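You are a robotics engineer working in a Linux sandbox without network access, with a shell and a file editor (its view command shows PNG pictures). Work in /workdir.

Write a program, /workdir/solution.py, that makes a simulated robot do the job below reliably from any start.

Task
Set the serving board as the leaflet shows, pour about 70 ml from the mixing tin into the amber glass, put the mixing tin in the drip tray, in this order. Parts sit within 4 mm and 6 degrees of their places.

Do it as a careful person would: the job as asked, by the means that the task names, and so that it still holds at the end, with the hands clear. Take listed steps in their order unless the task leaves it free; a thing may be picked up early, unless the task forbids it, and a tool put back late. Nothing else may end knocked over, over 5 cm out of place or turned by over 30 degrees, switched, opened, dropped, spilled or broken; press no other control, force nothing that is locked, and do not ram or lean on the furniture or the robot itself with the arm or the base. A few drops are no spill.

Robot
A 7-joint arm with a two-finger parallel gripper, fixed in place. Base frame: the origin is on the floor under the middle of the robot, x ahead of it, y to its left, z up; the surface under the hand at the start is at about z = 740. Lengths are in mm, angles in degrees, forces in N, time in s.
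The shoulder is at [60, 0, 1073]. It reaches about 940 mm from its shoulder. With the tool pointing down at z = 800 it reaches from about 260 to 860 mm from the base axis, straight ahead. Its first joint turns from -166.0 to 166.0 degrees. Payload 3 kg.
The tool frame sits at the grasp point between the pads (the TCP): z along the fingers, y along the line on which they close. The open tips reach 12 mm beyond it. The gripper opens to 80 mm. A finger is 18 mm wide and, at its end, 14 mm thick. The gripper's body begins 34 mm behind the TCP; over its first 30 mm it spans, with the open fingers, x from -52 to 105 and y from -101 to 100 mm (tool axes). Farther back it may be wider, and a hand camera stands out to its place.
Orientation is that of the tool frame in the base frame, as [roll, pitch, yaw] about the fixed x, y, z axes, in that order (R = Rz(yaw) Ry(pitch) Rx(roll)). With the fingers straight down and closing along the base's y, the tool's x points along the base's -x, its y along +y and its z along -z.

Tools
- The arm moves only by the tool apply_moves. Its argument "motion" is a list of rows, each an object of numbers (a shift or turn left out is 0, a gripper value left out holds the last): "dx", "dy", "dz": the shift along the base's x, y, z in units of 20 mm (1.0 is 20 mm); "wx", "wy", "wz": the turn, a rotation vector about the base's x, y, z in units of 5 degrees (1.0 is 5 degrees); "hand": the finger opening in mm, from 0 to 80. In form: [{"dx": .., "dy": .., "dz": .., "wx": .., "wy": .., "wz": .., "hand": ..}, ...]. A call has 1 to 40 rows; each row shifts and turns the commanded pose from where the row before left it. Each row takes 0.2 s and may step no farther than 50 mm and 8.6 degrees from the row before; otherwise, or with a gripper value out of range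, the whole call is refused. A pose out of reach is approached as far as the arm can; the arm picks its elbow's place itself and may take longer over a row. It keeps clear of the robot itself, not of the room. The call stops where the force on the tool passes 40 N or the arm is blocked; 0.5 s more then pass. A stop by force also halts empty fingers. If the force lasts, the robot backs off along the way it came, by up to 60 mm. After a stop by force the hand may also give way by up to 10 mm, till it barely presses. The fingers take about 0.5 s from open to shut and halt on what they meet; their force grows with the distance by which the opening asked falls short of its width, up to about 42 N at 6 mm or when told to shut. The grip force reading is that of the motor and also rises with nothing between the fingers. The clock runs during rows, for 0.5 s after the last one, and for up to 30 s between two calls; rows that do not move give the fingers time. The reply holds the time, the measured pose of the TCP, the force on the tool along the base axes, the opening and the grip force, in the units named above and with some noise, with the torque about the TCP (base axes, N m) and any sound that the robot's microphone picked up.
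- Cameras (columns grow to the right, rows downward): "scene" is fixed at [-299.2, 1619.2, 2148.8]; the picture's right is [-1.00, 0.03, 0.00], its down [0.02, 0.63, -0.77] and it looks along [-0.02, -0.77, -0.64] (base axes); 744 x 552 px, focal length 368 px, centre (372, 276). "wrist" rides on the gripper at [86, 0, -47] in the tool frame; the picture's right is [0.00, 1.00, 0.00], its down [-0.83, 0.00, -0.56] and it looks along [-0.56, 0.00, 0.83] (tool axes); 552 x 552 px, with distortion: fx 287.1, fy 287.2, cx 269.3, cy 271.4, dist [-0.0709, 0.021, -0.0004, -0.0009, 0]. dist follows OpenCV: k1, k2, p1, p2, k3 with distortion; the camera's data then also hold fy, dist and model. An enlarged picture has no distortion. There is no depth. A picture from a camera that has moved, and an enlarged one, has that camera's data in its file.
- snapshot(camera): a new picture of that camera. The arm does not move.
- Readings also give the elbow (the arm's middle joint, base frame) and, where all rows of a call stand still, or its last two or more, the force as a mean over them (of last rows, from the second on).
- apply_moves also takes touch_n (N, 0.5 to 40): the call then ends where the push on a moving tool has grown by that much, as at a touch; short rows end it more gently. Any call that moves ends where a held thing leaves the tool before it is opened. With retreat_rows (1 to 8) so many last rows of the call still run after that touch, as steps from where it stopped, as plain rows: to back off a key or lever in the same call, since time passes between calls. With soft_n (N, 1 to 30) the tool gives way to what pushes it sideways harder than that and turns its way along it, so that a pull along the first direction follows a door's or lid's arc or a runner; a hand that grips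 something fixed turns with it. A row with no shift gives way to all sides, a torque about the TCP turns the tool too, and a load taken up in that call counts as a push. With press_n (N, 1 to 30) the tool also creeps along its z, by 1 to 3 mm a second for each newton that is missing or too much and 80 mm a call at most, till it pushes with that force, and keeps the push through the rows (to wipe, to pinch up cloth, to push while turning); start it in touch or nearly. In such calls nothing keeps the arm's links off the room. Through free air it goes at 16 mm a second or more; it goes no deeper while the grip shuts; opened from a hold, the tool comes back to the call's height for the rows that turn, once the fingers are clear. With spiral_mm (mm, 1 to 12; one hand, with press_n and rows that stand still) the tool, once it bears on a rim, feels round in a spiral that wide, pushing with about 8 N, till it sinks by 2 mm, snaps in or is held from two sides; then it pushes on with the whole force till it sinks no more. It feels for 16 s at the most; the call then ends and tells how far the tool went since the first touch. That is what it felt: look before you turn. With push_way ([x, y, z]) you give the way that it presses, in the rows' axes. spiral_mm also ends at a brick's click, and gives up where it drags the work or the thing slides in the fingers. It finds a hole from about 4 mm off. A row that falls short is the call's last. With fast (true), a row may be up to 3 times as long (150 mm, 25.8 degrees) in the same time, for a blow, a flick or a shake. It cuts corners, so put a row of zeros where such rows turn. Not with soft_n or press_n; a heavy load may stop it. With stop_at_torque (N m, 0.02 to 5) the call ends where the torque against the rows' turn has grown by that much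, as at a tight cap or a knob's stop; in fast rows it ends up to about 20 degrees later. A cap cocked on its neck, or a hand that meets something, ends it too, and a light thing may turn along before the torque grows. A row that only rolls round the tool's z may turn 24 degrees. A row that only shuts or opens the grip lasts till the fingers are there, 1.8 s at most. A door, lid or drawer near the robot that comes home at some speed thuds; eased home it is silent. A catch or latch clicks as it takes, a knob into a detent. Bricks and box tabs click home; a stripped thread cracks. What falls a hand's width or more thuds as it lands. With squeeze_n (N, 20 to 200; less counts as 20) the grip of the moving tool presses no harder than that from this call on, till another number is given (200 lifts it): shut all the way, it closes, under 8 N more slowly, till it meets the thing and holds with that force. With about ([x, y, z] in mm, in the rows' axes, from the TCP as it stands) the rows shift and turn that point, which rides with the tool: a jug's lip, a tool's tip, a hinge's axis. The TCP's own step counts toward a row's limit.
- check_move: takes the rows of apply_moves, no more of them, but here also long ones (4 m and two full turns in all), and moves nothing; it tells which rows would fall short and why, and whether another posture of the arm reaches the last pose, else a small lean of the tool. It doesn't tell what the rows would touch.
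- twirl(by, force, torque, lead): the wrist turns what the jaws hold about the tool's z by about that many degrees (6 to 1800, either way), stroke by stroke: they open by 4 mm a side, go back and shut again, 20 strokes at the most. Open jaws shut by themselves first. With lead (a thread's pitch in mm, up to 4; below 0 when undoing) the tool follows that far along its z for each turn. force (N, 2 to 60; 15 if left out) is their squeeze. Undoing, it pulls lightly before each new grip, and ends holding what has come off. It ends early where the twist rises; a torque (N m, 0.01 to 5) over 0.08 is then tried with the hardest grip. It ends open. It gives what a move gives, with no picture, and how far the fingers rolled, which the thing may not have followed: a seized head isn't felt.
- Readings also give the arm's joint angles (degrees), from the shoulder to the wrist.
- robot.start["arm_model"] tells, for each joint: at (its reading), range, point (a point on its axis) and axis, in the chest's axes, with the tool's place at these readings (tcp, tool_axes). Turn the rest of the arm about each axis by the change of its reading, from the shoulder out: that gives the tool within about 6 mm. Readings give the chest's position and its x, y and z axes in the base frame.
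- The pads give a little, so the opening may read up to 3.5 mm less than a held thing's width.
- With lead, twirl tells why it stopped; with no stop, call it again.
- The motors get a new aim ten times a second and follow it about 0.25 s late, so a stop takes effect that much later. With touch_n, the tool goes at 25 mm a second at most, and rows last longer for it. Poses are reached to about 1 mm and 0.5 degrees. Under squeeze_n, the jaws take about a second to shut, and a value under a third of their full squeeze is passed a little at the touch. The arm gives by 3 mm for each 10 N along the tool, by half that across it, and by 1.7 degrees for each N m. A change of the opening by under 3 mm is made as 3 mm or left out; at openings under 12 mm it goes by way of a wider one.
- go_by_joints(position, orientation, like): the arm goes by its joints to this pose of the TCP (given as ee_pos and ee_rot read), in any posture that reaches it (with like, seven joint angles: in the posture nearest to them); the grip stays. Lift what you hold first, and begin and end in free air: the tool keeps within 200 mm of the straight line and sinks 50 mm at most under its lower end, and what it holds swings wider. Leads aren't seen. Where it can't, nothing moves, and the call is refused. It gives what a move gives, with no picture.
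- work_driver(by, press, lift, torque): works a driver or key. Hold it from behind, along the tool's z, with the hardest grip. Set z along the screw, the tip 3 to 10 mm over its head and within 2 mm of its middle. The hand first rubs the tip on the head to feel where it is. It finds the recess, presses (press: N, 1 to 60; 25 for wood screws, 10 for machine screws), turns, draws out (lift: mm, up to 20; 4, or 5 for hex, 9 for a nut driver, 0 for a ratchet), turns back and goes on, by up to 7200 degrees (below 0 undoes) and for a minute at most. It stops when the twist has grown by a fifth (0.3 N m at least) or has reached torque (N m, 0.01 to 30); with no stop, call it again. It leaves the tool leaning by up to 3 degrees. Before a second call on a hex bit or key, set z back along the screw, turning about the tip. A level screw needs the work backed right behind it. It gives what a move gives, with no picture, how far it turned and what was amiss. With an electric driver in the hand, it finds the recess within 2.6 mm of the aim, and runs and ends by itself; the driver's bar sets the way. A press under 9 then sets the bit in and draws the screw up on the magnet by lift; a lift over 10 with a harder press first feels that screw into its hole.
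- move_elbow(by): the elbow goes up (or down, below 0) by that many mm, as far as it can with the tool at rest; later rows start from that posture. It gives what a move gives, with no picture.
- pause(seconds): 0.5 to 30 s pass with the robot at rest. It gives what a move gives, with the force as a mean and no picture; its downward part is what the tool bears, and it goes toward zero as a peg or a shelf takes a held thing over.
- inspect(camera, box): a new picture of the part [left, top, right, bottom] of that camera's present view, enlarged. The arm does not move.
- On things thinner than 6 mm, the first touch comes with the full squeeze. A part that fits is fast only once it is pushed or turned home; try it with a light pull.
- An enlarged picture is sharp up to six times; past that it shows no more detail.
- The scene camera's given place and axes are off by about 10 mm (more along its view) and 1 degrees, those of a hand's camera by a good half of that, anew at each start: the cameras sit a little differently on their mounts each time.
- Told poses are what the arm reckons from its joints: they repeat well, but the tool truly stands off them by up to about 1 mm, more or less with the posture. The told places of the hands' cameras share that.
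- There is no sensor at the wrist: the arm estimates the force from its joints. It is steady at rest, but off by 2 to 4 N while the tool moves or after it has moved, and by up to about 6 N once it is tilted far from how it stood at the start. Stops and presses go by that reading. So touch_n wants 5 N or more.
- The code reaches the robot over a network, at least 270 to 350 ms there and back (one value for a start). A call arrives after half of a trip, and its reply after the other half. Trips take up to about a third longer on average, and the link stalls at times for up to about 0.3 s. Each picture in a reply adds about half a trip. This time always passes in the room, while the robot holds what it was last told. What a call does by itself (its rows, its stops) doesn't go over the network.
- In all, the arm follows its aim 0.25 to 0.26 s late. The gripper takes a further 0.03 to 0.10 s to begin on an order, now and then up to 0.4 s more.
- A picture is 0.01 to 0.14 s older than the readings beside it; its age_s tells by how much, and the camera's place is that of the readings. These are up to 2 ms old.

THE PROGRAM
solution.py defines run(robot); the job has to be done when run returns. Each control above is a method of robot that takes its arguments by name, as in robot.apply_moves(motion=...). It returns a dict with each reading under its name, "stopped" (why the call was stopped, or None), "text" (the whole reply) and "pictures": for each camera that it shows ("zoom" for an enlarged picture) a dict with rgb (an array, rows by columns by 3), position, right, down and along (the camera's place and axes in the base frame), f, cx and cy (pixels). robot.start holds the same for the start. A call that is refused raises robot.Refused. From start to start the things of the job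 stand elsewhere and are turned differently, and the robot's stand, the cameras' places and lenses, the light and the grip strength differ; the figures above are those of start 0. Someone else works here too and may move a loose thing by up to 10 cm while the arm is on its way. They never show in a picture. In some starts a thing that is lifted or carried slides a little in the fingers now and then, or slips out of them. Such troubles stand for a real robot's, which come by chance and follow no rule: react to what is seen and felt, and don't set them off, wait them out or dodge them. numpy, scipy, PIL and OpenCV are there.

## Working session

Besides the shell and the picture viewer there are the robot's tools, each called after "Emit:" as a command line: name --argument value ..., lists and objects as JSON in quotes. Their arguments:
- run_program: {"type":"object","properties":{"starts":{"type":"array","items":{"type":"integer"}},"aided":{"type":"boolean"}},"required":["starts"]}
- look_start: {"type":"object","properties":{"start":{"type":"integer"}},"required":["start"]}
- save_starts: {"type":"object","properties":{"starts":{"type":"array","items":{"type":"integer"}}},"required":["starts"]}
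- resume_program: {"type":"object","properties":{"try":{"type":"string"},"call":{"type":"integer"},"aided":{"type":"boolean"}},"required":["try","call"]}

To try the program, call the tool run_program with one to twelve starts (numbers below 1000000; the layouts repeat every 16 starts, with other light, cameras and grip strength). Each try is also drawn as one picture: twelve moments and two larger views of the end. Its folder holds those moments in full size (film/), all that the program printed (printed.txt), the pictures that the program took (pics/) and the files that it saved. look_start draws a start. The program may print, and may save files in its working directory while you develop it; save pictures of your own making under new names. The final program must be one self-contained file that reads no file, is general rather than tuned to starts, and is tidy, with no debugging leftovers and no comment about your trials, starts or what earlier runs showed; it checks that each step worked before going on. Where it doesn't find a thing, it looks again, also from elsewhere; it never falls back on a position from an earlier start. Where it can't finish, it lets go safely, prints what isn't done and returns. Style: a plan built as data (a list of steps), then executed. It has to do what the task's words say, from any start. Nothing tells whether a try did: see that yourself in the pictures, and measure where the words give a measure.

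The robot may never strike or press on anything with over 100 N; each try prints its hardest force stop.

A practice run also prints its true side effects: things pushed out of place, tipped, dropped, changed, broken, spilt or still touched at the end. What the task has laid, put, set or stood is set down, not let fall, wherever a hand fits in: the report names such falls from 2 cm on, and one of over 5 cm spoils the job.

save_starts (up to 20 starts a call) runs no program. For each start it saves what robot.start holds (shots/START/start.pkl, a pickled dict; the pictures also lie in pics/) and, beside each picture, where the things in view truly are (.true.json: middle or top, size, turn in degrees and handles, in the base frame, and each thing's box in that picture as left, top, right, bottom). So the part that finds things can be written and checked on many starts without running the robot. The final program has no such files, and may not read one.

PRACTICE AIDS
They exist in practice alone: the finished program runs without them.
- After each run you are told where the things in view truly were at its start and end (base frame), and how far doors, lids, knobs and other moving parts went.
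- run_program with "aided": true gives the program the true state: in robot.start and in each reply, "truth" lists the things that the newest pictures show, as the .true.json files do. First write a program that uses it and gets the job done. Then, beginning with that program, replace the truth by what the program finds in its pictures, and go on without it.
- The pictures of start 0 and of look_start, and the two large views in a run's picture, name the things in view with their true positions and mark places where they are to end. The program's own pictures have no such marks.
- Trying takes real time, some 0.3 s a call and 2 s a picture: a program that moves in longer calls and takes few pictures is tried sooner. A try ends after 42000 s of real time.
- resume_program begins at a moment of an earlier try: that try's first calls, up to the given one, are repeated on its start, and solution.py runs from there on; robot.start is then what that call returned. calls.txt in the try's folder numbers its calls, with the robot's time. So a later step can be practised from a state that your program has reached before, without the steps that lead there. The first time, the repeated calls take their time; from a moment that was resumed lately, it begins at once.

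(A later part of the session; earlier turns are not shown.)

```bash
cd /workdir; sed -n 520,1000p solution.py
```

```text
        blur = max(0.8, 2 ** (round(2 * np.log2(blur)) / 2))
        if blur not in self.fields:
            soft = cv2.GaussianBlur(self.logs, (0, 0), max(0.6, 0.4 * blur))
            gy, gx = np.gradient(soft, axis=(0, 1))
            tensor = np.stack([gx * gx - gy * gy, 2 * gx * gy, gx * gx + gy * gy], -1).sum(2)
            tensor = cv2.GaussianBlur(tensor, (0, 0), 0.8 * blur)
            energy = tensor[..., 2]
            usual = 2 * np.percentile(energy, 25) + 0.2 * cv2.GaussianBlur(energy, (0, 0), 2 * blur)
            self.fields[blur] = tensor[..., :2] / (0.8 * energy + usual + 1e-7)[..., None]
        return self.fields[blur]

    def edge_along(self, points, tangents, blur):
        """How well edges run along the tangents, within `blur` mm, and whether the points show."""
        local, way = self.local(points), tangents @ self.axes.astype(np.float32)
        blur = blur * self.f / np.linalg.norm(local[len(local) // 2, 0])
        slope = local[..., :2] / np.maximum(local[..., 2:], 5)
        pixels, way = slope * self.f + self.centre, way[..., :2] - slope * way[..., 2:]
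        field = self.sample(self.edges(blur), pixels)
        dx, dy = way[..., 0], way[..., 1]
        along = (field[..., 0] * (dy * dy - dx * dx) - field[..., 1] * 2 * dx * dy)
        return along / (dx * dx + dy * dy + 1e-9), self.sample(self.clear, pixels)

    def like(self, points, hue):
        """How like the given hue the picture is at the points, and whether they show."""
        hue = (*np.add(hue[:2], self.cast), *hue[2:])
        if hue not in self.fields:
            middle, spread = np.array(hue, np.float32).reshape(2, 2)
            like = 1 / (1 + (((self.hue - middle) / spread) ** 2).sum(2) ** 2)
            burnt_out = (self.rgb[..., 1] > 248) & (middle[1] > 0.3)
            self.fields[hue] = np.maximum(like, np.float32(0.7) * burnt_out)
        pixels = self.pixels(points)
        return self.sample(self.fields[hue], pixels), self.sample(self.clear, pixels)


# The edges of a wide open pad that the camera sees: both ends, and the way out of the pad.
PAD_EDGES = np.array([[(7.8, 42.5, 10.65), (7.8, 47.5, 10.65), (0, 0, 1)],
                      [(7.8, 49.7, 7.6), (7.8, 49.7, -3.4), (0, 1, 0)],
                      [(6.0, 47.9, -5.35), (-6.0, 47.9, -5.35), (0, 1, 0)],
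                      [(-7.9, 46.5, -5.35), (-7.9, 41.5, -5.35), (-1, 0, 0)]])


def shift_by_pads(views, mount):
    """The camera's shift at which the dark pads lie where they belong."""
    grey = cv2.GaussianBlur(np.mean([view.logs.mean(2) for view in views], 0), (0, 0), 0.8)
    first, last, out = np.vstack([PAD_EDGES, PAD_EDGES * [1, -1, 1]]).transpose(1, 0, 2)
    pairs = np.linspace(first, last, 6) + np.multiply.outer([-0.3, 0.3], out[None])
    pairs = (pairs.reshape(2, -1, 3) - CAMERA_AT) @ CAMERA_AXES
    shift, turn = mount[:3], Rotation.from_rotvec(mount[3:], degrees=True).as_matrix()
    for step in (0.4, 0.05):
        shifts = shift + step * np.array(list(itertools.product(range(-9, 10), repeat=3)))
        local = (pairs[:, None] - shifts[:, None]) @ turn
        pixels = local[..., :2] / local[..., 2:] * views[0].f + views[0].centre
        dark, light = View.sample(grey, pixels)
        shift = shifts[(light - dark).sum(1).argmax()]
    return shift


def fit_mount(views):
    """How the camera sits off its told place, from the marks that the views have in common and
    from the open fingers."""
    sift, marks = cv2.SIFT_create(2000, contrastThreshold=0.02, enable_precise_upscale=True), []
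    for view in views:
        grey = cv2.cvtColor(view.rgb, cv2.COLOR_RGB2GRAY)
        spots, looks = sift.detectAndCompute(grey, view.clear.astype(np.uint8))
        if len(spots) > 20:
            marks.append((view, view.rays(np.array([spot.pt for spot in spots])), looks))
    pairs = []
    for (one, rays, looks), (other, other_rays, other_looks) in itertools.combinations(marks, 2):
        same = np.array([(best.queryIdx, best.trainIdx)
                         for best, rival in cv2.BFMatcher().knnMatch(looks, other_looks, k=2)
                         if best.distance < 0.75 * rival.distance])
        if len(same) >= 10:
            pairs.append((one, other, rays[same[:, 0]], other_rays[same[:, 1]]))
    if len(pairs) < 4:
        raise Trouble("the pictures have too little in common to set the camera by")

    def misses(mount):
        result = []
        for one, other, rays, other_rays in pairs:
            (eye, axes), (other_eye, other_axes) = one.placed(mount), other.placed(mount)
            lines = np.cross(other_eye - eye, other_rays @ other_axes.T) @ axes
            other_lines = np.cross(other_eye - eye, rays @ axes.T) @ other_axes
            slope = np.linalg.norm(np.c_[lines[:, :2], other_lines[:, :2]], axis=1)
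            result.append(one.f * (lines * rays).sum(1) / slope)
        return np.concatenate(result)

    mount = np.zeros(6)
    for scale in (4.0, 1.5, 0.5):
        mount = least_squares(misses, mount, loss="cauchy", f_scale=scale).x
    for _ in range(2):
        mount[:3] = shift_by_pads(views, mount)
        mount[3:] = least_squares(lambda turn: misses(np.r_[mount[:3], turn]), mount[3:],
                                  loss="cauchy", f_scale=0.5).x
    return mount

# ---------------------------------------------------------------------------------------------
# Finding things
# ---------------------------------------------------------------------------------------------

def circle(radius, z=0.0, count=24, weight=1.0, at=(0.0, 0.0)):
    """A line of a thing: rows of a point, the tangent there, and the weight it has."""
    around = (np.arange(count) + 0.618 * radius) * 360.0 / count
    return np.c_[radius * level(around) + [*at, z], level(around + 90), np.full(count, weight)]


def rectangle(size, z=0.0, count=6, weight=1.0, at=(0.0, 0.0), share=0.8):
    sides, along = [], share * np.linspace(-1, 1, count)[:, None]
    for azimuth in (0.0, 90.0, 180.0, 270.0):
        points = (level(azimuth) + along * level(azimuth + 90)) * [*size, 0] / 2 + [*at, z]
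        sides.append(np.c_[points, np.tile([*level(azimuth + 90), weight], (count, 1))])
    return np.vstack(sides)


def cube_edges(side, middle):
    around = np.vstack([rectangle((side, side), z, 3, share=0.7) for z in (-side / 2, side / 2)])
    edges = np.vstack([around, around[around[:, 3] ** 2 > 0.5][:, [2, 1, 0, 5, 4, 3, 6]]])
    return edges + [0, 0, middle, 0, 0, 0, 0]


def patch(inner, outer, z=0.0):
    """Spots where a thing shows its hue, and spots around it where it does not."""
    return np.vstack([circle(inner / 2, z, 4), circle(inner, z, 6), circle(outer, z, 8, -0.5)])


def prism(*lines):
    return np.vstack(lines)[:, :3]


def block(size, height):
    return prism(*(rectangle(size, z, 2, share=1) for z in (0, -height)))


def weighed(views, poses, marks, read):
    """The weighted mean of what `read` finds at the marks, for each of a thing's poses.

    A pose is a row of x, y, z, yaw and tilt. Marks that do not show count a little against it.
    """
    result, weights = [], marks[:, 6].astype(np.float32)
    whole = np.maximum(weights, 0)
    for part in np.array_split(poses, len(poses) * len(marks) // 200000 + 1):
        axes = turned(part[:, 3], part[:, 4]).astype(np.float32)
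        points = part[:, None, :3].astype(np.float32) + marks[:, :3].astype(np.float32) @ axes
        tangents = marks[:, 3:6].astype(np.float32) @ axes
        found, shown = 0, 0
        for view in views:
            values, clear = read(view, points, tangents)
            found, shown = found + (values * clear) @ weights, shown + clear @ whole
        result.append(found / (0.8 * shown + 0.2 * len(views) * whole.sum()))
    return np.concatenate(result)


@dataclass
class Kind:
    """What a kind of thing looks like, in its own axes from the middle of its top.

    `body` holds points of its hull. `period` is the turn after which it looks the same again,
    `toppled` the height of its top and its tilt when it lies on its side, `sure` the score that
    it has at least in a close look, and `lifted` more lines that show when it is in the hand.
    """
    height: float
    body: np.ndarray
    lines: tuple
    spots: np.ndarray
    hue: tuple
    period: float = 0.0
    toppled: tuple = ()
    sure: float = 0.75
    lifted: tuple = ()
    shortlist = 8000

    def middle(self, thing):
        return thing.points([0.0, 0.0, -self.height / 2])

    @property
    def radius(self):
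        return np.linalg.norm(self.body[:, :2], axis=1).max()

    def edges_at(self, view, points, tangents, blur):
        return view.edge_along(points, tangents, blur)

    def line_score(self, views, poses, blur, rough=False):
        marks = self.lines[0][::2] if rough else np.vstack(self.lines)
        return weighed(views, poses, marks, lambda *where: self.edges_at(*where, blur))

    def hue_score(self, views, poses):
        return 0.4 * weighed(views, poses, self.spots, lambda view, at, _: view.like(at, self.hue))


class ClearCube(Kind):
    """A clear cube with rounded edges, known by its outline and by the calm around that."""
    shortlist = 20000

    def edges_at(self, view, points, tangents, blur):
        normals = np.cross(tangents, points - view.eye.astype(np.float32))
        normals /= np.linalg.norm(normals, axis=-1, keepdims=True)
        facing = (normals * (points - points.mean(-2, keepdims=True))).sum(-1)
        normals *= np.sign(facing)[..., None]
        on, clear = view.edge_along(points + ICE_ROUNDING * normals, tangents, blur)
        beyond = view.edge_along(points + (ICE_ROUNDING + 2.5 * blur) * normals, tangents, blur)[0]
        return 1.5 * on - abs(beyond), clear * (abs(facing) > ICE / 2 - ICE_ROUNDING)


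def glass(hue):
    return Kind(GLASS_HEIGHT, prism(circle(GLASS), circle(GLASS, -GLASS_HEIGHT)),
                (circle(GLASS), circle(GLASS_BORE)), patch(18, 75, -50), hue,
                lifted=(circle(GLASS, -GLASS_HEIGHT),))


def tray(size, height, hue, period):
    lines = (rectangle(size, -1, 8), rectangle(np.subtract(size, 9), -3, 8, 0.3))
    spots = patch(0.4 * min(size), 0.75 * max(size))
    return Kind(height, block(size, height), lines, spots, hue, period, sure=1.15)


# Hues are log(red / green) and log(green / blue), followed by the spread of each.
TABLE_HUE, GREY = (-0.135, 0.13, 0.08, 0.11), (0.0, 0.01, 0.08, 0.11)
HOLLOW = Kind(BOARD_HEIGHT, None, (circle(RECESSES["end recess"][1]),), patch(20, 90),
              (0.19, 0.16, 0.1, 0.12))
ICE_FROM_ABOVE = Kind(ICE, None, (rectangle((ICE, ICE), -ICE_ROUNDING, 8, share=0.75),),
                      patch(9, 50), GREY, 90.0)
KINDS = {
    "board": Kind(BOARD_HEIGHT, block(BOARD_SIZE, BOARD_HEIGHT),
                  (np.vstack([circle(radius, at=at) for at, radius in RECESSES.values()]),
                   rectangle(BOARD_SIZE, count=8), rectangle(LABEL_SIZE, count=3, at=LABEL_AT)),
                  np.vstack([rectangle((26, 5), count=2, at=LABEL_AT),
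                             rectangle((64, 26), count=2, weight=-0.5, at=LABEL_AT)]),
                  (0.2, 0.7, 0.3, 0.4), 360.0),
    "drip tray": tray(DRIP_TRAY_SIZE, DRIP_TRAY_HEIGHT, (0.9, 0.06, 0.4, 0.25), 90.0),
    "ice tray": tray(ICE_TRAY_SIZE, ICE_TRAY_HEIGHT, GREY, 180.0),
    "amber glass": glass((0.33, 0.8, 0.25, 0.4)),
    "soda glass": glass((0.05, 0.12, 0.25, 0.14)),
    "mixing tin": Kind(TIN_HEIGHT, prism(*(circle(TIN + s * (TIN_FOOT - TIN), -s * TIN_HEIGHT)
                                           for s in np.linspace(0, 1, 12))),
                       (circle(TIN), circle(TIN_BORE)), patch(18, 75, -10), (0.03, 0.1, 0.07, 0.2)),
    "lime": Kind(LIME_HEIGHT, prism(circle(LIME), circle(0.7 * LIME, -LIME_HEIGHT)),
                 (circle(LIME, count=36),), patch(19, 38), (-0.03, 0.45, 0.09, 0.25)),
    "strainer rest": Kind(REST_HEIGHT, prism(circle(REST), circle(REST + 3, -REST_HEIGHT)),
                          (circle(REST), circle(REST_BORE)), patch(14, 52, -6), GREY),
    "strainer": Kind(STRAINER_HEIGHT, prism(circle(STRAINER), circle(STRAINER, -STRAINER_BAND),
                                            circle(4.7, -STRAINER_HEIGHT)),
                     (circle(STRAINER), circle(26.2), circle(23.3, -3.0),
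                      circle(STRAINER, -STRAINER_BAND, weight=0.4)),
                     patch(14, 48, -6), GREY, toppled=(31.7, 51.5), sure=1.0),
    "ice block": ClearCube(ICE, block((ICE, ICE), ICE),
                           (cube_edges(ICE - 2 * ICE_ROUNDING, -ICE / 2),),
                           patch(9, 50), GREY, 90.0),
}


def kind_of(name):
    return KINDS[name.rstrip(" 0123456789")]


def spread(poses, *offsets):
    """Each pose with every mix of the offsets to x, y, z, yaw and tilt."""
    mixes = np.stack(np.meshgrid(*offsets, indexing="ij"), -1).reshape(-1, 5)
    return (np.reshape(poses, (-1, 1, 5)) + mixes).reshape(-1, 5)


def distinct(poses, scores, count, gap):
    """The best poses that lie at least `gap` apart."""
    chosen, scores = [], scores.copy()
    while len(chosen) < count and len(scores) and scores.max() > -np.inf:
        chosen.append(poses[scores.argmax()])
        scores[np.hypot(*(poses[:, :2] - chosen[-1][:2]).T) < gap] = -np.inf
    return chosen


def refine(views, kind, pose, blurs=(2.0, 1.0), rise=False, turn=True):
    """Shifts and turns a pose till the thing's lines lie best on the pictures' edges."""
    lever = np.radians(np.linalg.norm(kind.lines[0][:, :2], axis=1).max())
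    turns, tilts = bool(turn and (kind.period or pose[4])), bool(turn and pose[4])
    free, usual_tilt = np.array([1, 1, rise or tilts, turns / lever, tilts / lever]), pose[4]
    for blur in blurs:
        for step in (blur, blur / 2, blur / 4):
            for _ in range(4):
                near = spread(pose, *([0, -step * f, step * f] if f else [0] for f in free))
                scores = kind.line_score(views, near, blur)
                scores -= 0.006 * np.maximum(abs(near[:, 4] - usual_tilt) - 4, 0)
                pose = near[scores.argmax()]
                if scores.argmax() == 0:
                    break
    score = scores.max() + kind.hue_score(views, pose[None])[0]
    return Thing(pose[:3], wrap(pose[3]), pose[4], float(score))


def candidates(views, kind, floor, count=5, blurs=(2.0, 1.0)):
    """The likeliest places of a thing that rests on one of the floor points, best first."""
    things = []
    for height, tilt in [(kind.height, 0.0), kind.toppled][:1 + bool(kind.toppled)]:
        poses = np.c_[floor + height * UP, np.zeros((len(floor), 2))]
        hues, period = kind.hue_score(views, poses), 360.0 if tilt else kind.period
        if period:
            keep = np.argsort(-hues)[:kind.shortlist]
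            yaws = np.arange(0, period, 15.0 if tilt else 6.0)
            poses, hues = spread(poses[keep], 0, 0, 0, yaws, tilt), np.repeat(hues[keep], len(yaws))
        scores = kind.line_score(views, poses, blurs[0], rough=True) + hues
        keep = np.argsort(-scores)[:4000]
        scores = kind.line_score(views, poses[keep], blurs[0]) + hues[keep]
        starts = distinct(poses[keep], scores, count, 7 * blurs[0])
        things += [refine(views, kind, pose, blurs) for pose in starts]
    things.sort(key=lambda thing: -thing.score)
    return [thing for rank, thing in enumerate(things)
            if all(apart(thing.top, better.top) > 10 for better in things[:rank])]


def find_board(views, floor):
    """The board, by trying each round hollow as one of its large recesses."""
    kind, poses = KINDS["board"], []
    yaws = np.arange(0, 360, 2.0)
    for hollow in candidates(views, HOLLOW, floor, 8):
        for name in ("end recess", "middle recess"):
            tops = hollow.top - np.r_[RECESSES[name][0], 0] @ turned(yaws, 0.0)
            poses.append(np.c_[tops, yaws, 0 * yaws])
    poses = np.vstack(poses)
    scores = kind.line_score(views, poses, 2.0) + kind.hue_score(views, poses)
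    return refine(views, kind, poses[scores.argmax()])


def ice_reach(view, middle, azimuth):
    """How far a stack of ice reaches out from a glass's axis, at a side that faces about this way.

    `middle` is level with the stack's top. The side shows as the start of a band of straight lines.
    """
    xs, ys, bands = np.arange(30.0, -4.0, -0.25), np.arange(-9.0, 9.1, 0.5), []
    grid = np.stack(np.meshgrid(xs, ys, -ICE_ROUNDING), -1)[:, :, 0]
    for yaw in azimuth + np.arange(-7.5, 7.6, 1.5):
        strip = view.sample(view.logs, view.pixels(Thing(middle, yaw).points(grid)))
        low, high = np.percentile(6 * gaussian_filter(strip, (1.5, 1, 0), (0, 2, 0)), [25, 75], 0)
        bands.append(np.linalg.norm(np.maximum(low, 0) + np.minimum(high, 0), axis=1))
    band = np.minimum(np.sqrt(max(bands, key=np.sum)), 0.5)
    outside, inside = np.full(12, -1 / 12), np.full(20, 1 / 20)
    return xs[np.correlate(band, [*outside, *inside]).argmax() + len(outside)] - 0.5


def colour_cast(views, floor):
    """By how much the commonest hue at the floor points lies off the table's own."""
    hues = np.vstack([view.sample(view.hue, view.pixels(floor))
                      [view.sample(view.clear, view.pixels(floor)) > 0] for view in views])
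    offs, cast = hues - TABLE_HUE[:2], np.zeros(2)
    for reach in (0.16, 0.12, 0.08, 0.05):
        near = np.linalg.norm(offs - cast, axis=1) < reach
        cast = np.median(offs[near], 0) if near.any() else cast
    return cast


def table_points(middle, radius, pitch=3.0):
    ticks = np.arange(-radius, radius + pitch, pitch)
    offsets = np.stack(np.meshgrid(ticks, ticks, 0.0), -1).reshape(-1, 3)
    return at_height(middle, TABLE) + offsets[np.linalg.norm(offsets, axis=1) <= radius]


# ---------------------------------------------------------------------------------------------
# The liquid in the tin
# ---------------------------------------------------------------------------------------------

def tin_bore(depth):
    return TIN_BORE + (TIN_FOOT_BORE - TIN_BORE) * depth / TIN_DEPTH


def volume_below(depth):
    top, foot = tin_bore(depth), TIN_FOOT_BORE
    return np.pi / 3 * (TIN_DEPTH - depth) * (top * top + top * foot + foot * foot) / 1000


def volume_kept(tilt):
    """What the tin can hold when it is tilted this far."""
    depths = np.linspace(0, TIN_DEPTH, 400)
    radii = tin_bore(depths)
    chord = np.clip((TIN_BORE - depths / np.tan(np.radians(tilt))) / radii, -1, 1)
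    areas = radii ** 2 * (np.arccos(chord) - chord * np.sqrt(1 - chord ** 2))
    return areas.mean() * TIN_DEPTH / 1000


def tilt_keeping(volume):
    return brentq(lambda tilt: volume_kept(tilt) - np.clip(volume, 2.0, 225.0), 1.0, 90.0)


def volume_seen(view, tin):
    """What the tin holds, from the size of the liquid's surface as seen through the mouth."""
    tin = refine([view], KINDS["mixing tin"], tin.row, (1.0, 0.5, 0.25), rise=True, turn=False)
    yellow = cv2.GaussianBlur(view.logs[..., :2].mean(2) - view.logs[..., 2], (0, 0), 1.0)
    depths, aside, scores = np.arange(20.0, TIN_DEPTH, 0.5), np.arange(-5.0, 5.1, 0.5), []
    offsets, ring = spread(np.zeros(5), aside, aside, 0, 0, 0)[:, None, :3], circle(1.0, count=48)
    for depth in depths:
        points = tin.points([0, 0, -depth]) + offsets + tin_bore(depth) * ring[:, :3]
        share = (tin.top[2] - view.eye[2]) / (points[..., 2:] - view.eye[2])
        at_mouth = view.eye + share * (points - view.eye) - tin.top
        edge, shown = view.edge_along(points, ring[:, 3:6], 0.35)
        shown = shown * (np.linalg.norm(at_mouth, axis=-1) < TIN_BORE - 0.7)
        inside, outside = (view.sample(yellow, view.pixels(points + way * ring[:, :3]))
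                           for way in (-0.6, 0.6))
        found = ((edge + np.clip((inside - outside) / 0.3, 0, 0.5)) * shown).sum(1)
        scores.append((found / (0.7 * shown.sum(1) + 0.3 * len(ring))).max())
    if max(scores) < 0.65:
        raise Missing("the level in the tin cannot be seen")
    return volume_below(depths[np.argmax(scores)])


# ---------------------------------------------------------------------------------------------
# Keeping track of the table
# ---------------------------------------------------------------------------------------------

# Places of the camera round the board: outward, leftward, turn and lean of the hand.
SURVEY = ((40, 230, 90, 10), (-150, 240, 125, 15), (-180, 0, 180, 5), (-20, 0, 180, 20),
          (-150, -240, 235, 15), (40, -230, 270, 10), (110, 0, 350, 30))
SWEEPS = ((-20.0, 25.0, 70.0), (95.0, 48.0, 2.0, -45.0, -90.0, -135.0))
FLOORS = {"board": BOARD_HEIGHT, "drip tray": TRAY_FLOOR, "ice tray": TRAY_FLOOR}
LOOSE = ("soda glass", "amber glass", "mixing tin", "lime", "strainer", "strainer rest")
CLOSE, HELD, ICE_BLOCKS = (1.0, 0.5), 0.42, 6


@dataclass
class Hold:
    """How a thing sits in the hand: the hand's lean when the thing is upright, and the way from
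    the TCP to the thing's top then (ahead, left, up). In a makeshift hold, which only serves to
    shift the thing, it is turned and tilted by `lie` at that lean."""
    name: str
    lean: float
    offset: np.ndarray
    lie: tuple = (0.0, 0.0)

    @property
    def makeshift(self):
        return any(self.lie)

    @property
    def sideways(self):
        return self.lean > 58

    def frame(self, axes):
        """The thing's axes as columns, for the given axes of the tool."""
        return axes @ tool_axes(0.0, self.lean).T

    def pose_for(self, top, heading, tilt=0.0, roll=0.0):
        pose = Pose(top, heading, self.lean - tilt, roll)
        return pose.shifted(-self.frame(pose.axes) @ self.offset)

    @property
    def load(self):
        body = Thing(self.offset, *self.lie).points(kind_of(self.name).body)
        return body @ tool_axes(0.0, self.lean)


class Scene:
    """What stands where, kept up to date by looking."""

    def __init__(self, arm):
        self.arm, self.lens = arm, arm.robot.start["pictures"]["wrist"]
        self.mount, self.sweep_views, self.surveys, self.fresh = np.zeros(6), [], 0, False
        self.things, self.hold, self.placed, self.doubts = {}, None, {}, []
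        self.cast, self.ice_in, self.clutter, self.table = np.zeros(2), {}, None, None

    def __getitem__(self, name):
        if name not in self.things:
            raise Missing(f"the {name} has not been found")
        return self.things[name]

    @property
    def ice_left(self):
        return ICE_BLOCKS - sum(self.ice_in.values())

    def held(self):
        point, axes = self.arm.measured()
        frame = self.hold.frame(axes)
        ahead, _, up = turned(*self.hold.lie) @ frame.T
        top, tilt = point + frame @ self.hold.offset, np.degrees(np.arccos(min(up[2], 1)))
        return Thing(top, azimuth_of(ahead)) if tilt < 3 else Thing(top, azimuth_of(up), tilt)

    def floor(self, middle, radius, pitch=3.0):
        """Points that a thing may rest on."""
        points = table_points(middle, radius, pitch)
        for name in FLOORS.keys() & self.things.keys():
            points[self.within(name, points), 2] += FLOORS[name]
        for at, _ in RECESSES.values():
            off = (points - self["board"].points([*at, 0]))[:, :2]
            points[np.hypot(*off.T) < 6, 2] -= RECESS_DEPTH
        return points

    def within(self, name, points):
        local = (points - self[name].top) @ turned(self[name].yaw, 0.0).T
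```

```bash
cd /workdir; sed -n 1000,1440p solution.py
```

```text
        local = (points - self[name].top) @ turned(self[name].yaw, 0.0).T
        return (abs(local) < KINDS[name].body.max(0))[..., :2].all(-1)

    def hull(self, name):
        return self[name].points(kind_of(name).body)

    def room(self, *without):
        """The height map of all but the named things."""
        room = copy.copy(self.clutter)
        for name in self.things.keys() - without:
            body = self.hull(name)
            room.build(room.covered(body), np.ceil(body[:, 2].max() / 2) * 2)
        return room

    def free_spots(self, name):
        """Places on the table for a thing, so far from its edge that it would not topple off."""
        room = self.room(name)
        inland = room.distance_to(~self.table) > max(45.0, 0.65 * kind_of(name).height)
        free = inland & (room.distance_to(room.heights > 0) > 45)
        return room.points()[::12, ::12][free[::12, ::12]]

    def picture(self, at=None, size=None, of_held=False):
        """A new picture; enlarged to span `size` round the point `at`, if that is given."""
        point, axes = self.arm.measured()
        hiding = [point + body @ axes.T for body in hand_bodies(self.arm.opening)]
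        if self.hold and not of_held:
            hiding.append(point + self.hold.load @ axes.T)
        if at is None:
            reply = self.arm.robot.snapshot(camera="wrist")
            return View(reply["pictures"]["wrist"], hiding, self.mount, self.cast)
        x, y, z = ((at - point) @ axes - CAMERA_AT) @ CAMERA_AXES
        scale, whole = self.lens["f"] / max(z, 20.0), len(self.lens["rgb"])
        half = np.clip(scale * size / 2, whole / 12, whole / 2)
        middle = np.clip(np.array([self.lens["cx"] + scale * x, self.lens["cy"] + scale * y]),
                         half, whole - half)
        box = [int(value) for value in (*(middle - half), *(middle + half))]
        reply = self.arm.robot.inspect(camera="wrist", box=box)
        return View(reply["pictures"]["zoom"], hiding, self.mount, self.cast)

    def sweep(self):
        """Looks round for the board."""
        linkage, boards = self.arm.linkage, []
        for bearings in SWEEPS:
            here = linkage.bearing(self.arm.point)
            for bearing in min(bearings, bearings[::-1], key=lambda way: abs(way[0] - here)):
                point = at_height(linkage.shoulder + 420 * level(bearing), 1230.0)
                self.arm.travel(Pose(point, bearing + 180, 5.0))
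                view, floor = self.picture(), table_points(linkage.shoulder, 950.0, 4.0)
                shown = view.sample(view.clear, view.pixels(floor)) > 0
                boards.append(find_board([view], floor[shown]))
                self.sweep_views.append(view)
            best = max(boards, key=lambda board: board.score)
            if best.score > 0.65:
                return best
        raise Missing("the board is nowhere to be seen")

    def survey(self):
        """Looks at the table from all sides, each time from other places, and finds everything."""
        linkage, views, closer = self.arm.linkage, [], []
        on_board = [self.hull(name) for name in self.placed]
        ice_tray = self.things.get("ice tray") if self.ice_left else None
        yaws = {name: self.things[name].yaw for name in self.ice_in.keys() & self.things.keys()}
        board = self.things.pop("board", None) or self.sweep()
        bearing = linkage.bearing(board.top)
        middle = linkage.at_reach(board.top, min(620.0, apart(board.top, linkage.shoulder)))
        middle += min(self.surveys, 1) * 40 * level(bearing + 140 * self.surveys)
        self.surveys += 1
        for outward, leftward, turn, lean in SURVEY:
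            eye = middle + outward * level(bearing) + leftward * level(bearing + 90)
            pose = Pose(at_height(eye, 1200.0), bearing + turn, lean)
            pose = pose.shifted(-pose.axes @ CAMERA_AT)
            if linkage.ease([pose]) > 2:
                self.arm.travel(pose)
                views.append(self.picture())
                if ice_tray:
                    closer.append(self.picture(ice_tray.top, 440.0))
        if not self.mount.any():
            self.mount = fit_mount(views)
        self.cast = colour_cast(views, table_points(board.top, 300.0))
        for view in views + self.sweep_views:
            view.cast = self.cast
            view.remount(self.mount)
        self.refind_board([view.hidden_by(view.hiding + on_board) for view in views], board)
        self.identify(views, closer)
        for name in yaws.keys() & self.things.keys():
            self[name].yaw = yaws[name]
        self.map_clutter(views + self.sweep_views)
        self.sweep_views, self.fresh = [], True

    def refind_board(self, views, board):
        board = max(find_board(views, table_points(board.top, 250.0)),
                    refine(views, KINDS["board"], board.row), key=lambda thing: thing.score)
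        if board.score < (0.65 if self.placed else 0.85):
            raise Missing("the board is not where it seemed to be")
        self.things = {"board": board}

    def identify(self, views, closer):
        board = self["board"]
        for name in ("drip tray", "ice tray"):
            found = candidates(views, KINDS[name], table_points(board.top, 480.0))[0]
            if found.score > 0.75:
                self.things[name] = found
        for name, step in self.placed.items():
            self.things[name] = step.goal(self)
        floor = self.floor(board.top, 480.0)
        claims = [(name, thing) for name in LOOSE if name not in self.placed
                  for thing in candidates(views, KINDS[name], floor, 6) if thing.score > 0.62]
        if self.ice_left:
            radius = min(190.0 + 120 * len(self.doubts), 430.0)
            floor = self.floor(self["ice tray"].top, radius, 3.5)
            blocks = candidates(closer or views, KINDS["ice block"], floor, 20)
            claims += [(f"ice block {number}", block) for block in blocks if block.score > 0.42
                       for number in range(self.ice_left)]
        for name, thing in sorted(claims, key=self.merit, reverse=True):
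            if name not in self.things and not self.overlaps(name, thing):
                self.things[name] = thing

    def merit(self, claim):
        """A find counts for less where a close look has failed, and the strainer's plain rest
        for less than the strainer, whose rim it passes for."""
        name, thing = claim
        failed = sum(kind is kind_of(name) and apart(top, thing.top) < 15
                     for kind, top in self.doubts)
        return thing.score - 0.2 * failed - 0.07 * (name == "strainer rest")

    def overlaps(self, name, thing):
        kind = kind_of(name)
        return any(apart(kind.middle(thing), kind_of(other).middle(self[other]))
                   < 0.7 * (kind.radius + kind_of(other).radius)
                   for other in self.things.keys() - FLOORS.keys())

    def map_clutter(self, views):
        """Maps what else hides the table. The wider a thing is, the taller it is taken to be, and
        what hides the table's far edge is taken to go on behind it."""
        clutter = self.clutter = HeightMap(self["board"].top)
        floor = clutter.points()
        likes, clears = np.swapaxes([view.like(floor, TABLE_HUE) for view in views], 0, 1)
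        bare = cv2.GaussianBlur((likes * clears).sum(0) / (clears.sum(0) + 0.1), (0, 0), 1.2)
        _, regions, sizes, _ = cv2.connectedComponentsWithStats((bare > 0.5).astype(np.uint8))
        top = floor[regions == 1 + sizes[1:, cv2.CC_STAT_AREA].argmax()]
        self.table = clutter.covered(top)
        behind = clutter.covered(np.vstack([top, 3 * top])) & ~self.table
        hidden = self.table & (bare < 0.22) & (clutter.distance_to(self.room().heights > 0) > 10)
        hidden |= behind & (clutter.distance_to(clutter.distance_to(~hidden) > 14) < 160)
        inside = clutter.distance_to(~hidden)
        for width, margin, height in ((6.0, 6.0, 36.0), (36.0, 60.0, 80.0), (60.0, 10.0, 170.0)):
            clutter.build(clutter.distance_to(inside > width) <= margin, TABLE + height)

    def examine(self, name):
        """Looks closely for a thing that is about to be taken, at and about its place."""
        kind, thought = kind_of(name), self[name]
        self.placed.pop(name, None)
        view = self.picture(thought.top, 125.0)
        found = candidates([view], kind, self.floor(kind.middle(thought), 26.0, 1.5), 3, CLOSE)[0]
        if found.score < kind.sure:
            self.doubts.append((kind, thought.top))
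            raise Missing(f"the {name} is not where it was")
        self.things[name] = found
        return found

    def past_others(self, name, view):
        """The view of a board or tray, less what other things hide of it."""
        others = self.things.keys() - FLOORS.keys() if name in FLOORS else ()
        return view.hidden_by(view.hiding + [self.hull(other) for other in others])

    def shown(self, name, view):
        """The share of a thing's lines that the view shows."""
        points = self[name].points(np.vstack(kind_of(name).lines)[:, :3])
        return view.sample(self.past_others(name, view).clear, view.pixels(points)).mean()

    def confirm(self, name, view, rise=False):
        """Makes sure that a thing is within a few mm of its place, and tells just where."""
        kind, view = kind_of(name), self.past_others(name, view)
        fits = [refine([view], kind, self[name].row, (2.0, *CLOSE), free) for free in {False, rise}]
        found = max(fits, key=lambda fit: fit.score)
        if found.score < kind.sure - 0.2:
            raise Missing(f"the {name} is not where it should be")
        return found

    def look_into(self, name, glass):
        """A close view into a glass, and the point of its axis that is level with the ice's top."""
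        depth = GLASS_HEIGHT - GLASS_FLOOR - self.ice_in[name] * ICE
        view, kind = self.picture(glass.top - depth / 3 * UP, 100.0, of_held=True), KINDS[name]
        poses = spread(glass.row, *[np.arange(-5.0, 5.1, 0.5)] * 2, 0, 0, 0)
        rim = refine([view], kind, poses[kind.line_score([view], poses, 0.5).argmax()], (0.5,))
        return view, rim.top - depth * UP

    def top_block(self, name):
        """The top ice block in a standing glass, with its place given from the glass's axis."""
        (view, middle), aside = self.look_into(name, self[name]), np.arange(-9.5, 9.6, 0.5)
        poses = spread(Thing(middle).row, aside, aside, 0, np.arange(-45.0, 45.0, 2.0), 0)
        scores = ICE_FROM_ABOVE.line_score([view], poses, 0.4)
        poses, scores = (values[np.argsort(-scores)[:3000]] for values in (poses, scores))
        scores = scores + 0.5 * KINDS["ice block"].line_score([view], poses, 0.4)
        best = poses[scores.argmax()]
        return Thing(best[:3] - middle, best[3], score=float(scores.max()))

    def ice_ahead(self):
        """How far a square stack of ice lies off the held glass's axis, toward the camera."""
        view, middle = self.look_into(self.hold.name, self.held())
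        return ICE / 2 - ice_reach(view, middle, self.arm.pose.heading + 180)

    def check_neighbours(self, wanted):
        """Makes sure that the tall things about the wanted one have not been moved."""
        if self.fresh:
            self.fresh = False
            return
        view = self.picture()
        for name in self.things.keys() - self.placed.keys() - {wanted}:
            kind, thing = kind_of(name), self[name]
            near = kind.height > 100 and apart(thing.top, self.arm.point) < 260
            if (near and self.shown(name, view) > 0.8
                    and refine([view], kind, thing.row).score < 0.7):
                raise Missing(f"the {name} seems to have been moved")

    def check_hold(self):
        """Sees whether the held thing has rolled, slid or swung, which takes ever plainer signs.
        Tells whether it was seen at all."""
        hold, (point, axes) = self.hold, self.arm.measured()
        view, kind = self.picture(self.held().top, 130.0, of_held=True), kind_of(hold.name)
        kind = replace(kind, lines=kind.lines + kind.lifted)

        def best(blur, start, ahead, up, swing):
            changes = spread(start, ahead, 0, up, swing, 0)
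            frames = axes @ tool_axes(0.0, hold.lean + changes[:, 3]).transpose(0, 2, 1)
            tops = point + np.einsum("nij,nj->ni", frames, hold.offset + changes[:, :3])
            tilts = np.degrees(np.arccos(np.minimum(frames[:, 2, 2], 1)))
            scores = kind.line_score([view], np.c_[tops, azimuth_of(frames[..., 2]), tilts], blur)
            scores -= 0.02 * abs(changes[:, 3]) + 0.025 * np.minimum(abs(changes[:, 2]), 3)
            return scores.max(), changes[scores.argmax()]

        still, nearby = np.zeros(5), np.arange(-1.0, 1.1, 0.25)
        starts = (still, best(0.5, still, 5 * nearby, 2 * nearby, 0)[1],
                  best(1.0, still, range(-6, 7), range(-30, 5), range(-12, 13, 2))[1])
        stayed, *others = (best(0.5, start, nearby, nearby, nearby) for start in starts)
        score, change = max(others, key=lambda found: found[0])
        if score > max(stayed[0] + 0.08, HELD):
            hold.offset, hold.lean = hold.offset + change[:3], hold.lean + change[3]
        return max(stayed[0], score) > HELD


# ---------------------------------------------------------------------------------------------
# Taking, setting down and pouring
# ---------------------------------------------------------------------------------------------

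@dataclass(frozen=True)
class Grip:
    """The openings on the way to a thing, asked for on it and read on it, how far below its top
    the pads reach, and how far past its place it may be pushed when it is set down."""
    wide: float
    shut: float
    width: float
    reach: float
    push: float = 3.0


GRIPS = {"soda glass": Grip(78.0, 0.0, 57.5, 32.0), "amber glass": Grip(78.0, 0.0, 57.5, 32.0),
         "mixing tin": Grip(78.0, 0.0, 53.3, 32.0), "strainer": Grip(76.0, 0.0, 58.0, 12.5),
         "ice block": Grip(44.0, 0.0, 28.1, 18.0), "lime": Grip(68.0, 50.7, 49.8, 9.5, 0.0)}
LEANS, SLANTS = np.arange(-30.0, 41.0, 10.0), np.arange(-36.0, 37.0, 8.0)
SIDE_LEAN, SIDE_OFFSET, SIDE_APPROACH = 70.0, (4.0, 0.0, 55.0), 30.0
SIDE_TURNS = (-120.0, -105.0, -90.0, -75.0, -60.0, -45.0, 70.0, 85.0, 100.0, 115.0, 130.0)
UNFIT = -7.0
CARRY, GENTLY = dict(speed=200.0, spin=40.0), dict(speed=120.0, spin=25.0)
# A glass is rocked by this angle. Ice that is askew by no more than the second angle comes square,
# and lies this far from the middle.
ROCKING, ROCKED_SQUARE, AT_WALL = 25.0, 22.0, 8.2
# Ice begins to slide at a stop from about this many mm a row, and each mm of its way takes so many
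# more.
SLIDE_STRIDE, STRIDE_PER_MM, LONGEST_STRIDE = 29.0, 1.4, 48.0
ICE_SLACK, ICE_TWIST, MENDINGS = 2.5, 4.2, 5
# The lip stays this far short of the strainer's middle, the tin this far over its rim, and this
# much liquid stays in the tin over what a level surface at the lip would leave.
LIP_SHORT, LIP_GAP, CLING = 9.0, 6.0, 17.0


def grip_of(name):
    return GRIPS[name.rstrip(" 0123456789")]


def pad_drop(lean):
    """How far the lowest corner of a pad lies under the TCP."""
    return TIP * np.cos(np.radians(lean)) + PAD_HALF_WIDTH * abs(np.sin(np.radians(lean)))


def stand_off(pose):
    """From where the hand comes to a grip at this pose, once it is down at its height."""
    return pose.shifted(-SIDE_APPROACH * (pose.lean > 58) * level(pose.heading))


class Pouring:
    """The tin's poses over the strainer's mouth, as low as the tin and the hand can go."""
    ROLLS = np.arange(1.0, 91.0, 3.0)

    def __init__(self, hold, mouth):
        self.hold, self.mouth, needs = hold, mouth, []
        skin = np.vstack([hold.load, HAND_SKIN, finger_skin(2 * TIN)])
        for pose in (self.lip_at_mouth(0.0, roll) for roll in self.ROLLS):
            x, y, z = (pose.point + skin @ pose.axes.T - mouth).T
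            beside = np.maximum(np.hypot(x, y) - STRAINER - 3, 0)
            needs.append((LIP_GAP - beside ** 3 / 3 - z).max())
        self.lifts = (needs - 2.5 * abs(self.ROLLS - self.ROLLS[:, None])).max(1)

    def lip_at_mouth(self, heading, roll):
        pose = self.hold.pose_for(self.mouth, heading, roll=roll)
        way = np.copysign(90 - SKEW, -roll)
        lip = self.hold.frame(pose.axes) @ (TIN * level(way))
        return pose.shifted(-LIP_SHORT * level(heading + way) - lip)

    def pose(self, heading, roll):
        lift = np.interp(abs(roll), self.ROLLS, self.lifts)
        return self.lip_at_mouth(heading, roll).shifted(lift * UP)


class Planner:
    """Chooses holds and poses that the arm reaches with ease and that leave the hand room."""

    def __init__(self, scene):
        self.scene, self.linkage, self.tried = scene, scene.arm.linkage, []

    def turn(self, pose):
        return wrap(pose.heading - self.linkage.bearing(pose.point))

    def top_holds(self, name):
        """Holds from above, as deep as the pads may reach and the gripper's body allows."""
        radians = np.radians(LEANS)
        room = (28 - kind_of(name).radius * abs(np.sin(radians))) / np.cos(radians)
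        depths = np.minimum(grip_of(name).reach - pad_drop(LEANS), room)
        return [Hold(name, lean, depth * UP) for lean, depth in zip(LEANS, depths)]

    def poses(self, hold, thing):
        """The poses in which the hand has this hold on the thing where it is."""
        if hold.makeshift:
            return [hold.pose_for(thing.top, thing.yaw - hold.lie[0])]
        if thing.tilt:
            return [hold.pose_for(thing.top, thing.yaw, thing.tilt),
                    hold.pose_for(thing.top, thing.yaw + 180, -thing.tilt)]
        square = kind_of(hold.name).period or hold.name in self.scene.ice_in
        headings = thing.yaw + np.arange(0.0, 360.0, 90.0 if square else 15.0)
        if hold.sideways:
            headings = self.linkage.bearing(thing.top) + np.array(SIDE_TURNS)
        return [hold.pose_for(thing.top, heading) for heading in headings]

    def rate(self, name, groups, *without):
        """Rates groups of poses, all of one size. A glass with ice is best held so that the
        camera sees into it."""
        poses, room = sum(groups, []), self.scene.room(name, *without)
        rating = rate_poses(self.linkage, room, poses, grip_of(name).wide)
        if poses[0].lean > 58:
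            behind = [stand_off(pose) for pose in poses]
            rating = np.minimum(rating, rate_poses(self.linkage, room, behind, grip_of(name).wide))
        elif name in self.scene.ice_in:
            rating = np.minimum(rating, [20 if p.lean > 35 else p.lean / 10 - 3 for p in poses])
        else:
            rating -= [0.05 * abs(p.lean - 10) + 2 * (p.lean < -5) - 0.003 * abs(self.turn(p))
                       for p in poses]
        return (rating - self.worn(poses)).reshape(len(groups), -1)

    def worn(self, poses):
        """What poses lose for being like those that have been tried in this step."""
        return [3.0 * sum(apart(p.point, old.point) < 20 and abs(wrap(p.heading - old.heading)) < 40
                          for old in self.tried) for p in poses]

    def under(self, thing):
        """The trays that the thing is in."""
        return [tray for tray in FLOORS.keys() & self.scene.things.keys() - {"board"}
                if self.scene.within(tray, thing.top)]

    def top_grip(self, name, goal, onto=None, *without):
        """The rating, hold and pose of the grip from above that suits the goal too."""
        holds = self.top_holds(name)
        picks = [self.poses(hold, self.scene[name]) for hold in holds]
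        picking = self.rate(name, picks, *self.under(self.scene[name]), *without)
        putting = self.rate(name, [self.poses(hold, goal) for hold in holds], onto, *without)
        rating = np.minimum(picking.max(1), putting.max(1))
        best = rating.argmax()
        return rating[best], holds[best], picks[best][picking[best].argmax()]

    def makeshift_grip(self, name, *without):
        """The rating, hold and pose of the best grip at a slant, for a block or a toppled thing."""
        thing = self.scene[name]
        ways = list(itertools.product(range(0, 360, 180 if thing.tilt else 90), SLANTS, LEANS))
        holds = [Hold(name, lean, 4 * UP + 6 * bool(thing.tilt) * level(side + slant),
                      (side + slant, thing.tilt)) for side, slant, lean in ways]
        picks = [self.poses(hold, thing) for hold in holds]
        rating = self.rate(name, picks, *self.under(thing), *without)[:, 0]
        best = np.argmax(rating - [0.15 * abs(slant) for _, slant, _ in ways])
        return rating[best], holds[best], picks[best][0]

    def best_grip(self, step, *without):
        """The best grip on any thing that would do for the step; a makeshift one only at need."""
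        scene, goal = self.scene, step.goal(self.scene)
        names = [name for name in scene.things if name.rstrip(" 0123456789") == step.name]
        plans = [self.top_grip(name, goal, step.onto, *without) for name in names or [step.name]]
        if all(rating < 0 for rating, *_ in plans):
            others = [self.makeshift_grip(name, *without) for name in names
                      if scene[name].tilt or kind_of(name).period]
            plans += [(min(rating - 2, 0), hold, pose) for rating, hold, pose in others]
        return max(plans, key=lambda plan: plan[0])

    def roomy(self, name, places):
        """Those of the places at which the thing could be taken well."""
        groups = [[pose for hold in self.top_holds(name)[::2] for pose in self.poses(hold, place)]
                  for place in places]
        return [place for place, rating in zip(places, self.rate(name, groups)) if rating.max() > 8]

    def put_down(self, goals, *onto):
        """The rating, goal and pose that are best for the thing in the hand."""
        hold, here = self.scene.hold, self.scene.arm.pose
        groups = [self.poses(hold, goal) for goal in goals]
        rating = self.rate(hold.name, groups, *onto)
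        if hold.sideways:
            rating[:, np.sign(SIDE_TURNS) != np.sign(self.turn(here))] = -np.inf
        liking = rating - 0.5 * np.sqrt(np.arange(len(goals)))[:, None]
        row, column = np.unravel_index(liking.argmax(), rating.shape)
        return rating[row, column], goals[row], groups[row][column]

    def pours(self, hold):
        """For each way that the hand may point: the rating, heading and side of the best pour."""
        scene = self.scene
        mouth, room = scene["strainer"].top, scene.room(hold.name, "amber glass", "strainer")
        ways = list(itertools.product(np.arange(-130.0, 131.0, 10.0), (-1, 1)))
        bearing, rolls = self.linkage.bearing(mouth), (1.0, 25.0, 45.0, 56.0, 66.0, 76.0, 86.0)
        pouring = Pouring(hold, mouth)
        poses = [pouring.pose(bearing + turn, side * roll) for turn, side in ways for roll in rolls]
        ratings = rate_poses(self.linkage, room, poses, 2 * TIN, hold.load, scene.room(hold.name))
        ratings = ratings.reshape(-1, len(rolls)).min(1)
        return {way: max((rating, bearing + turn, side)
                         for rating, (turn, side) in zip(ratings, ways) if turn * way > 0)
                for way in (-1, 1)}

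    def side_grip(self, places):
        """The rating, place and pose that are best for taking the tin from the side to pour."""
        hold = Hold("mixing tin", SIDE_LEAN, np.array(SIDE_OFFSET))
        groups, pours = [self.poses(hold, place) for place in places], self.pours(hold)
        rating = self.rate(hold.name, groups)
        pours = [pours[np.sign(turn)][0] for turn in SIDE_TURNS]
        rating = np.minimum(rating, pours - np.array([self.worn(g) for g in groups])) + rating / 100
        row, column = np.unravel_index(rating.argmax(), rating.shape)
        return rating[row, column], places[row], hold, groups[row][column]
```

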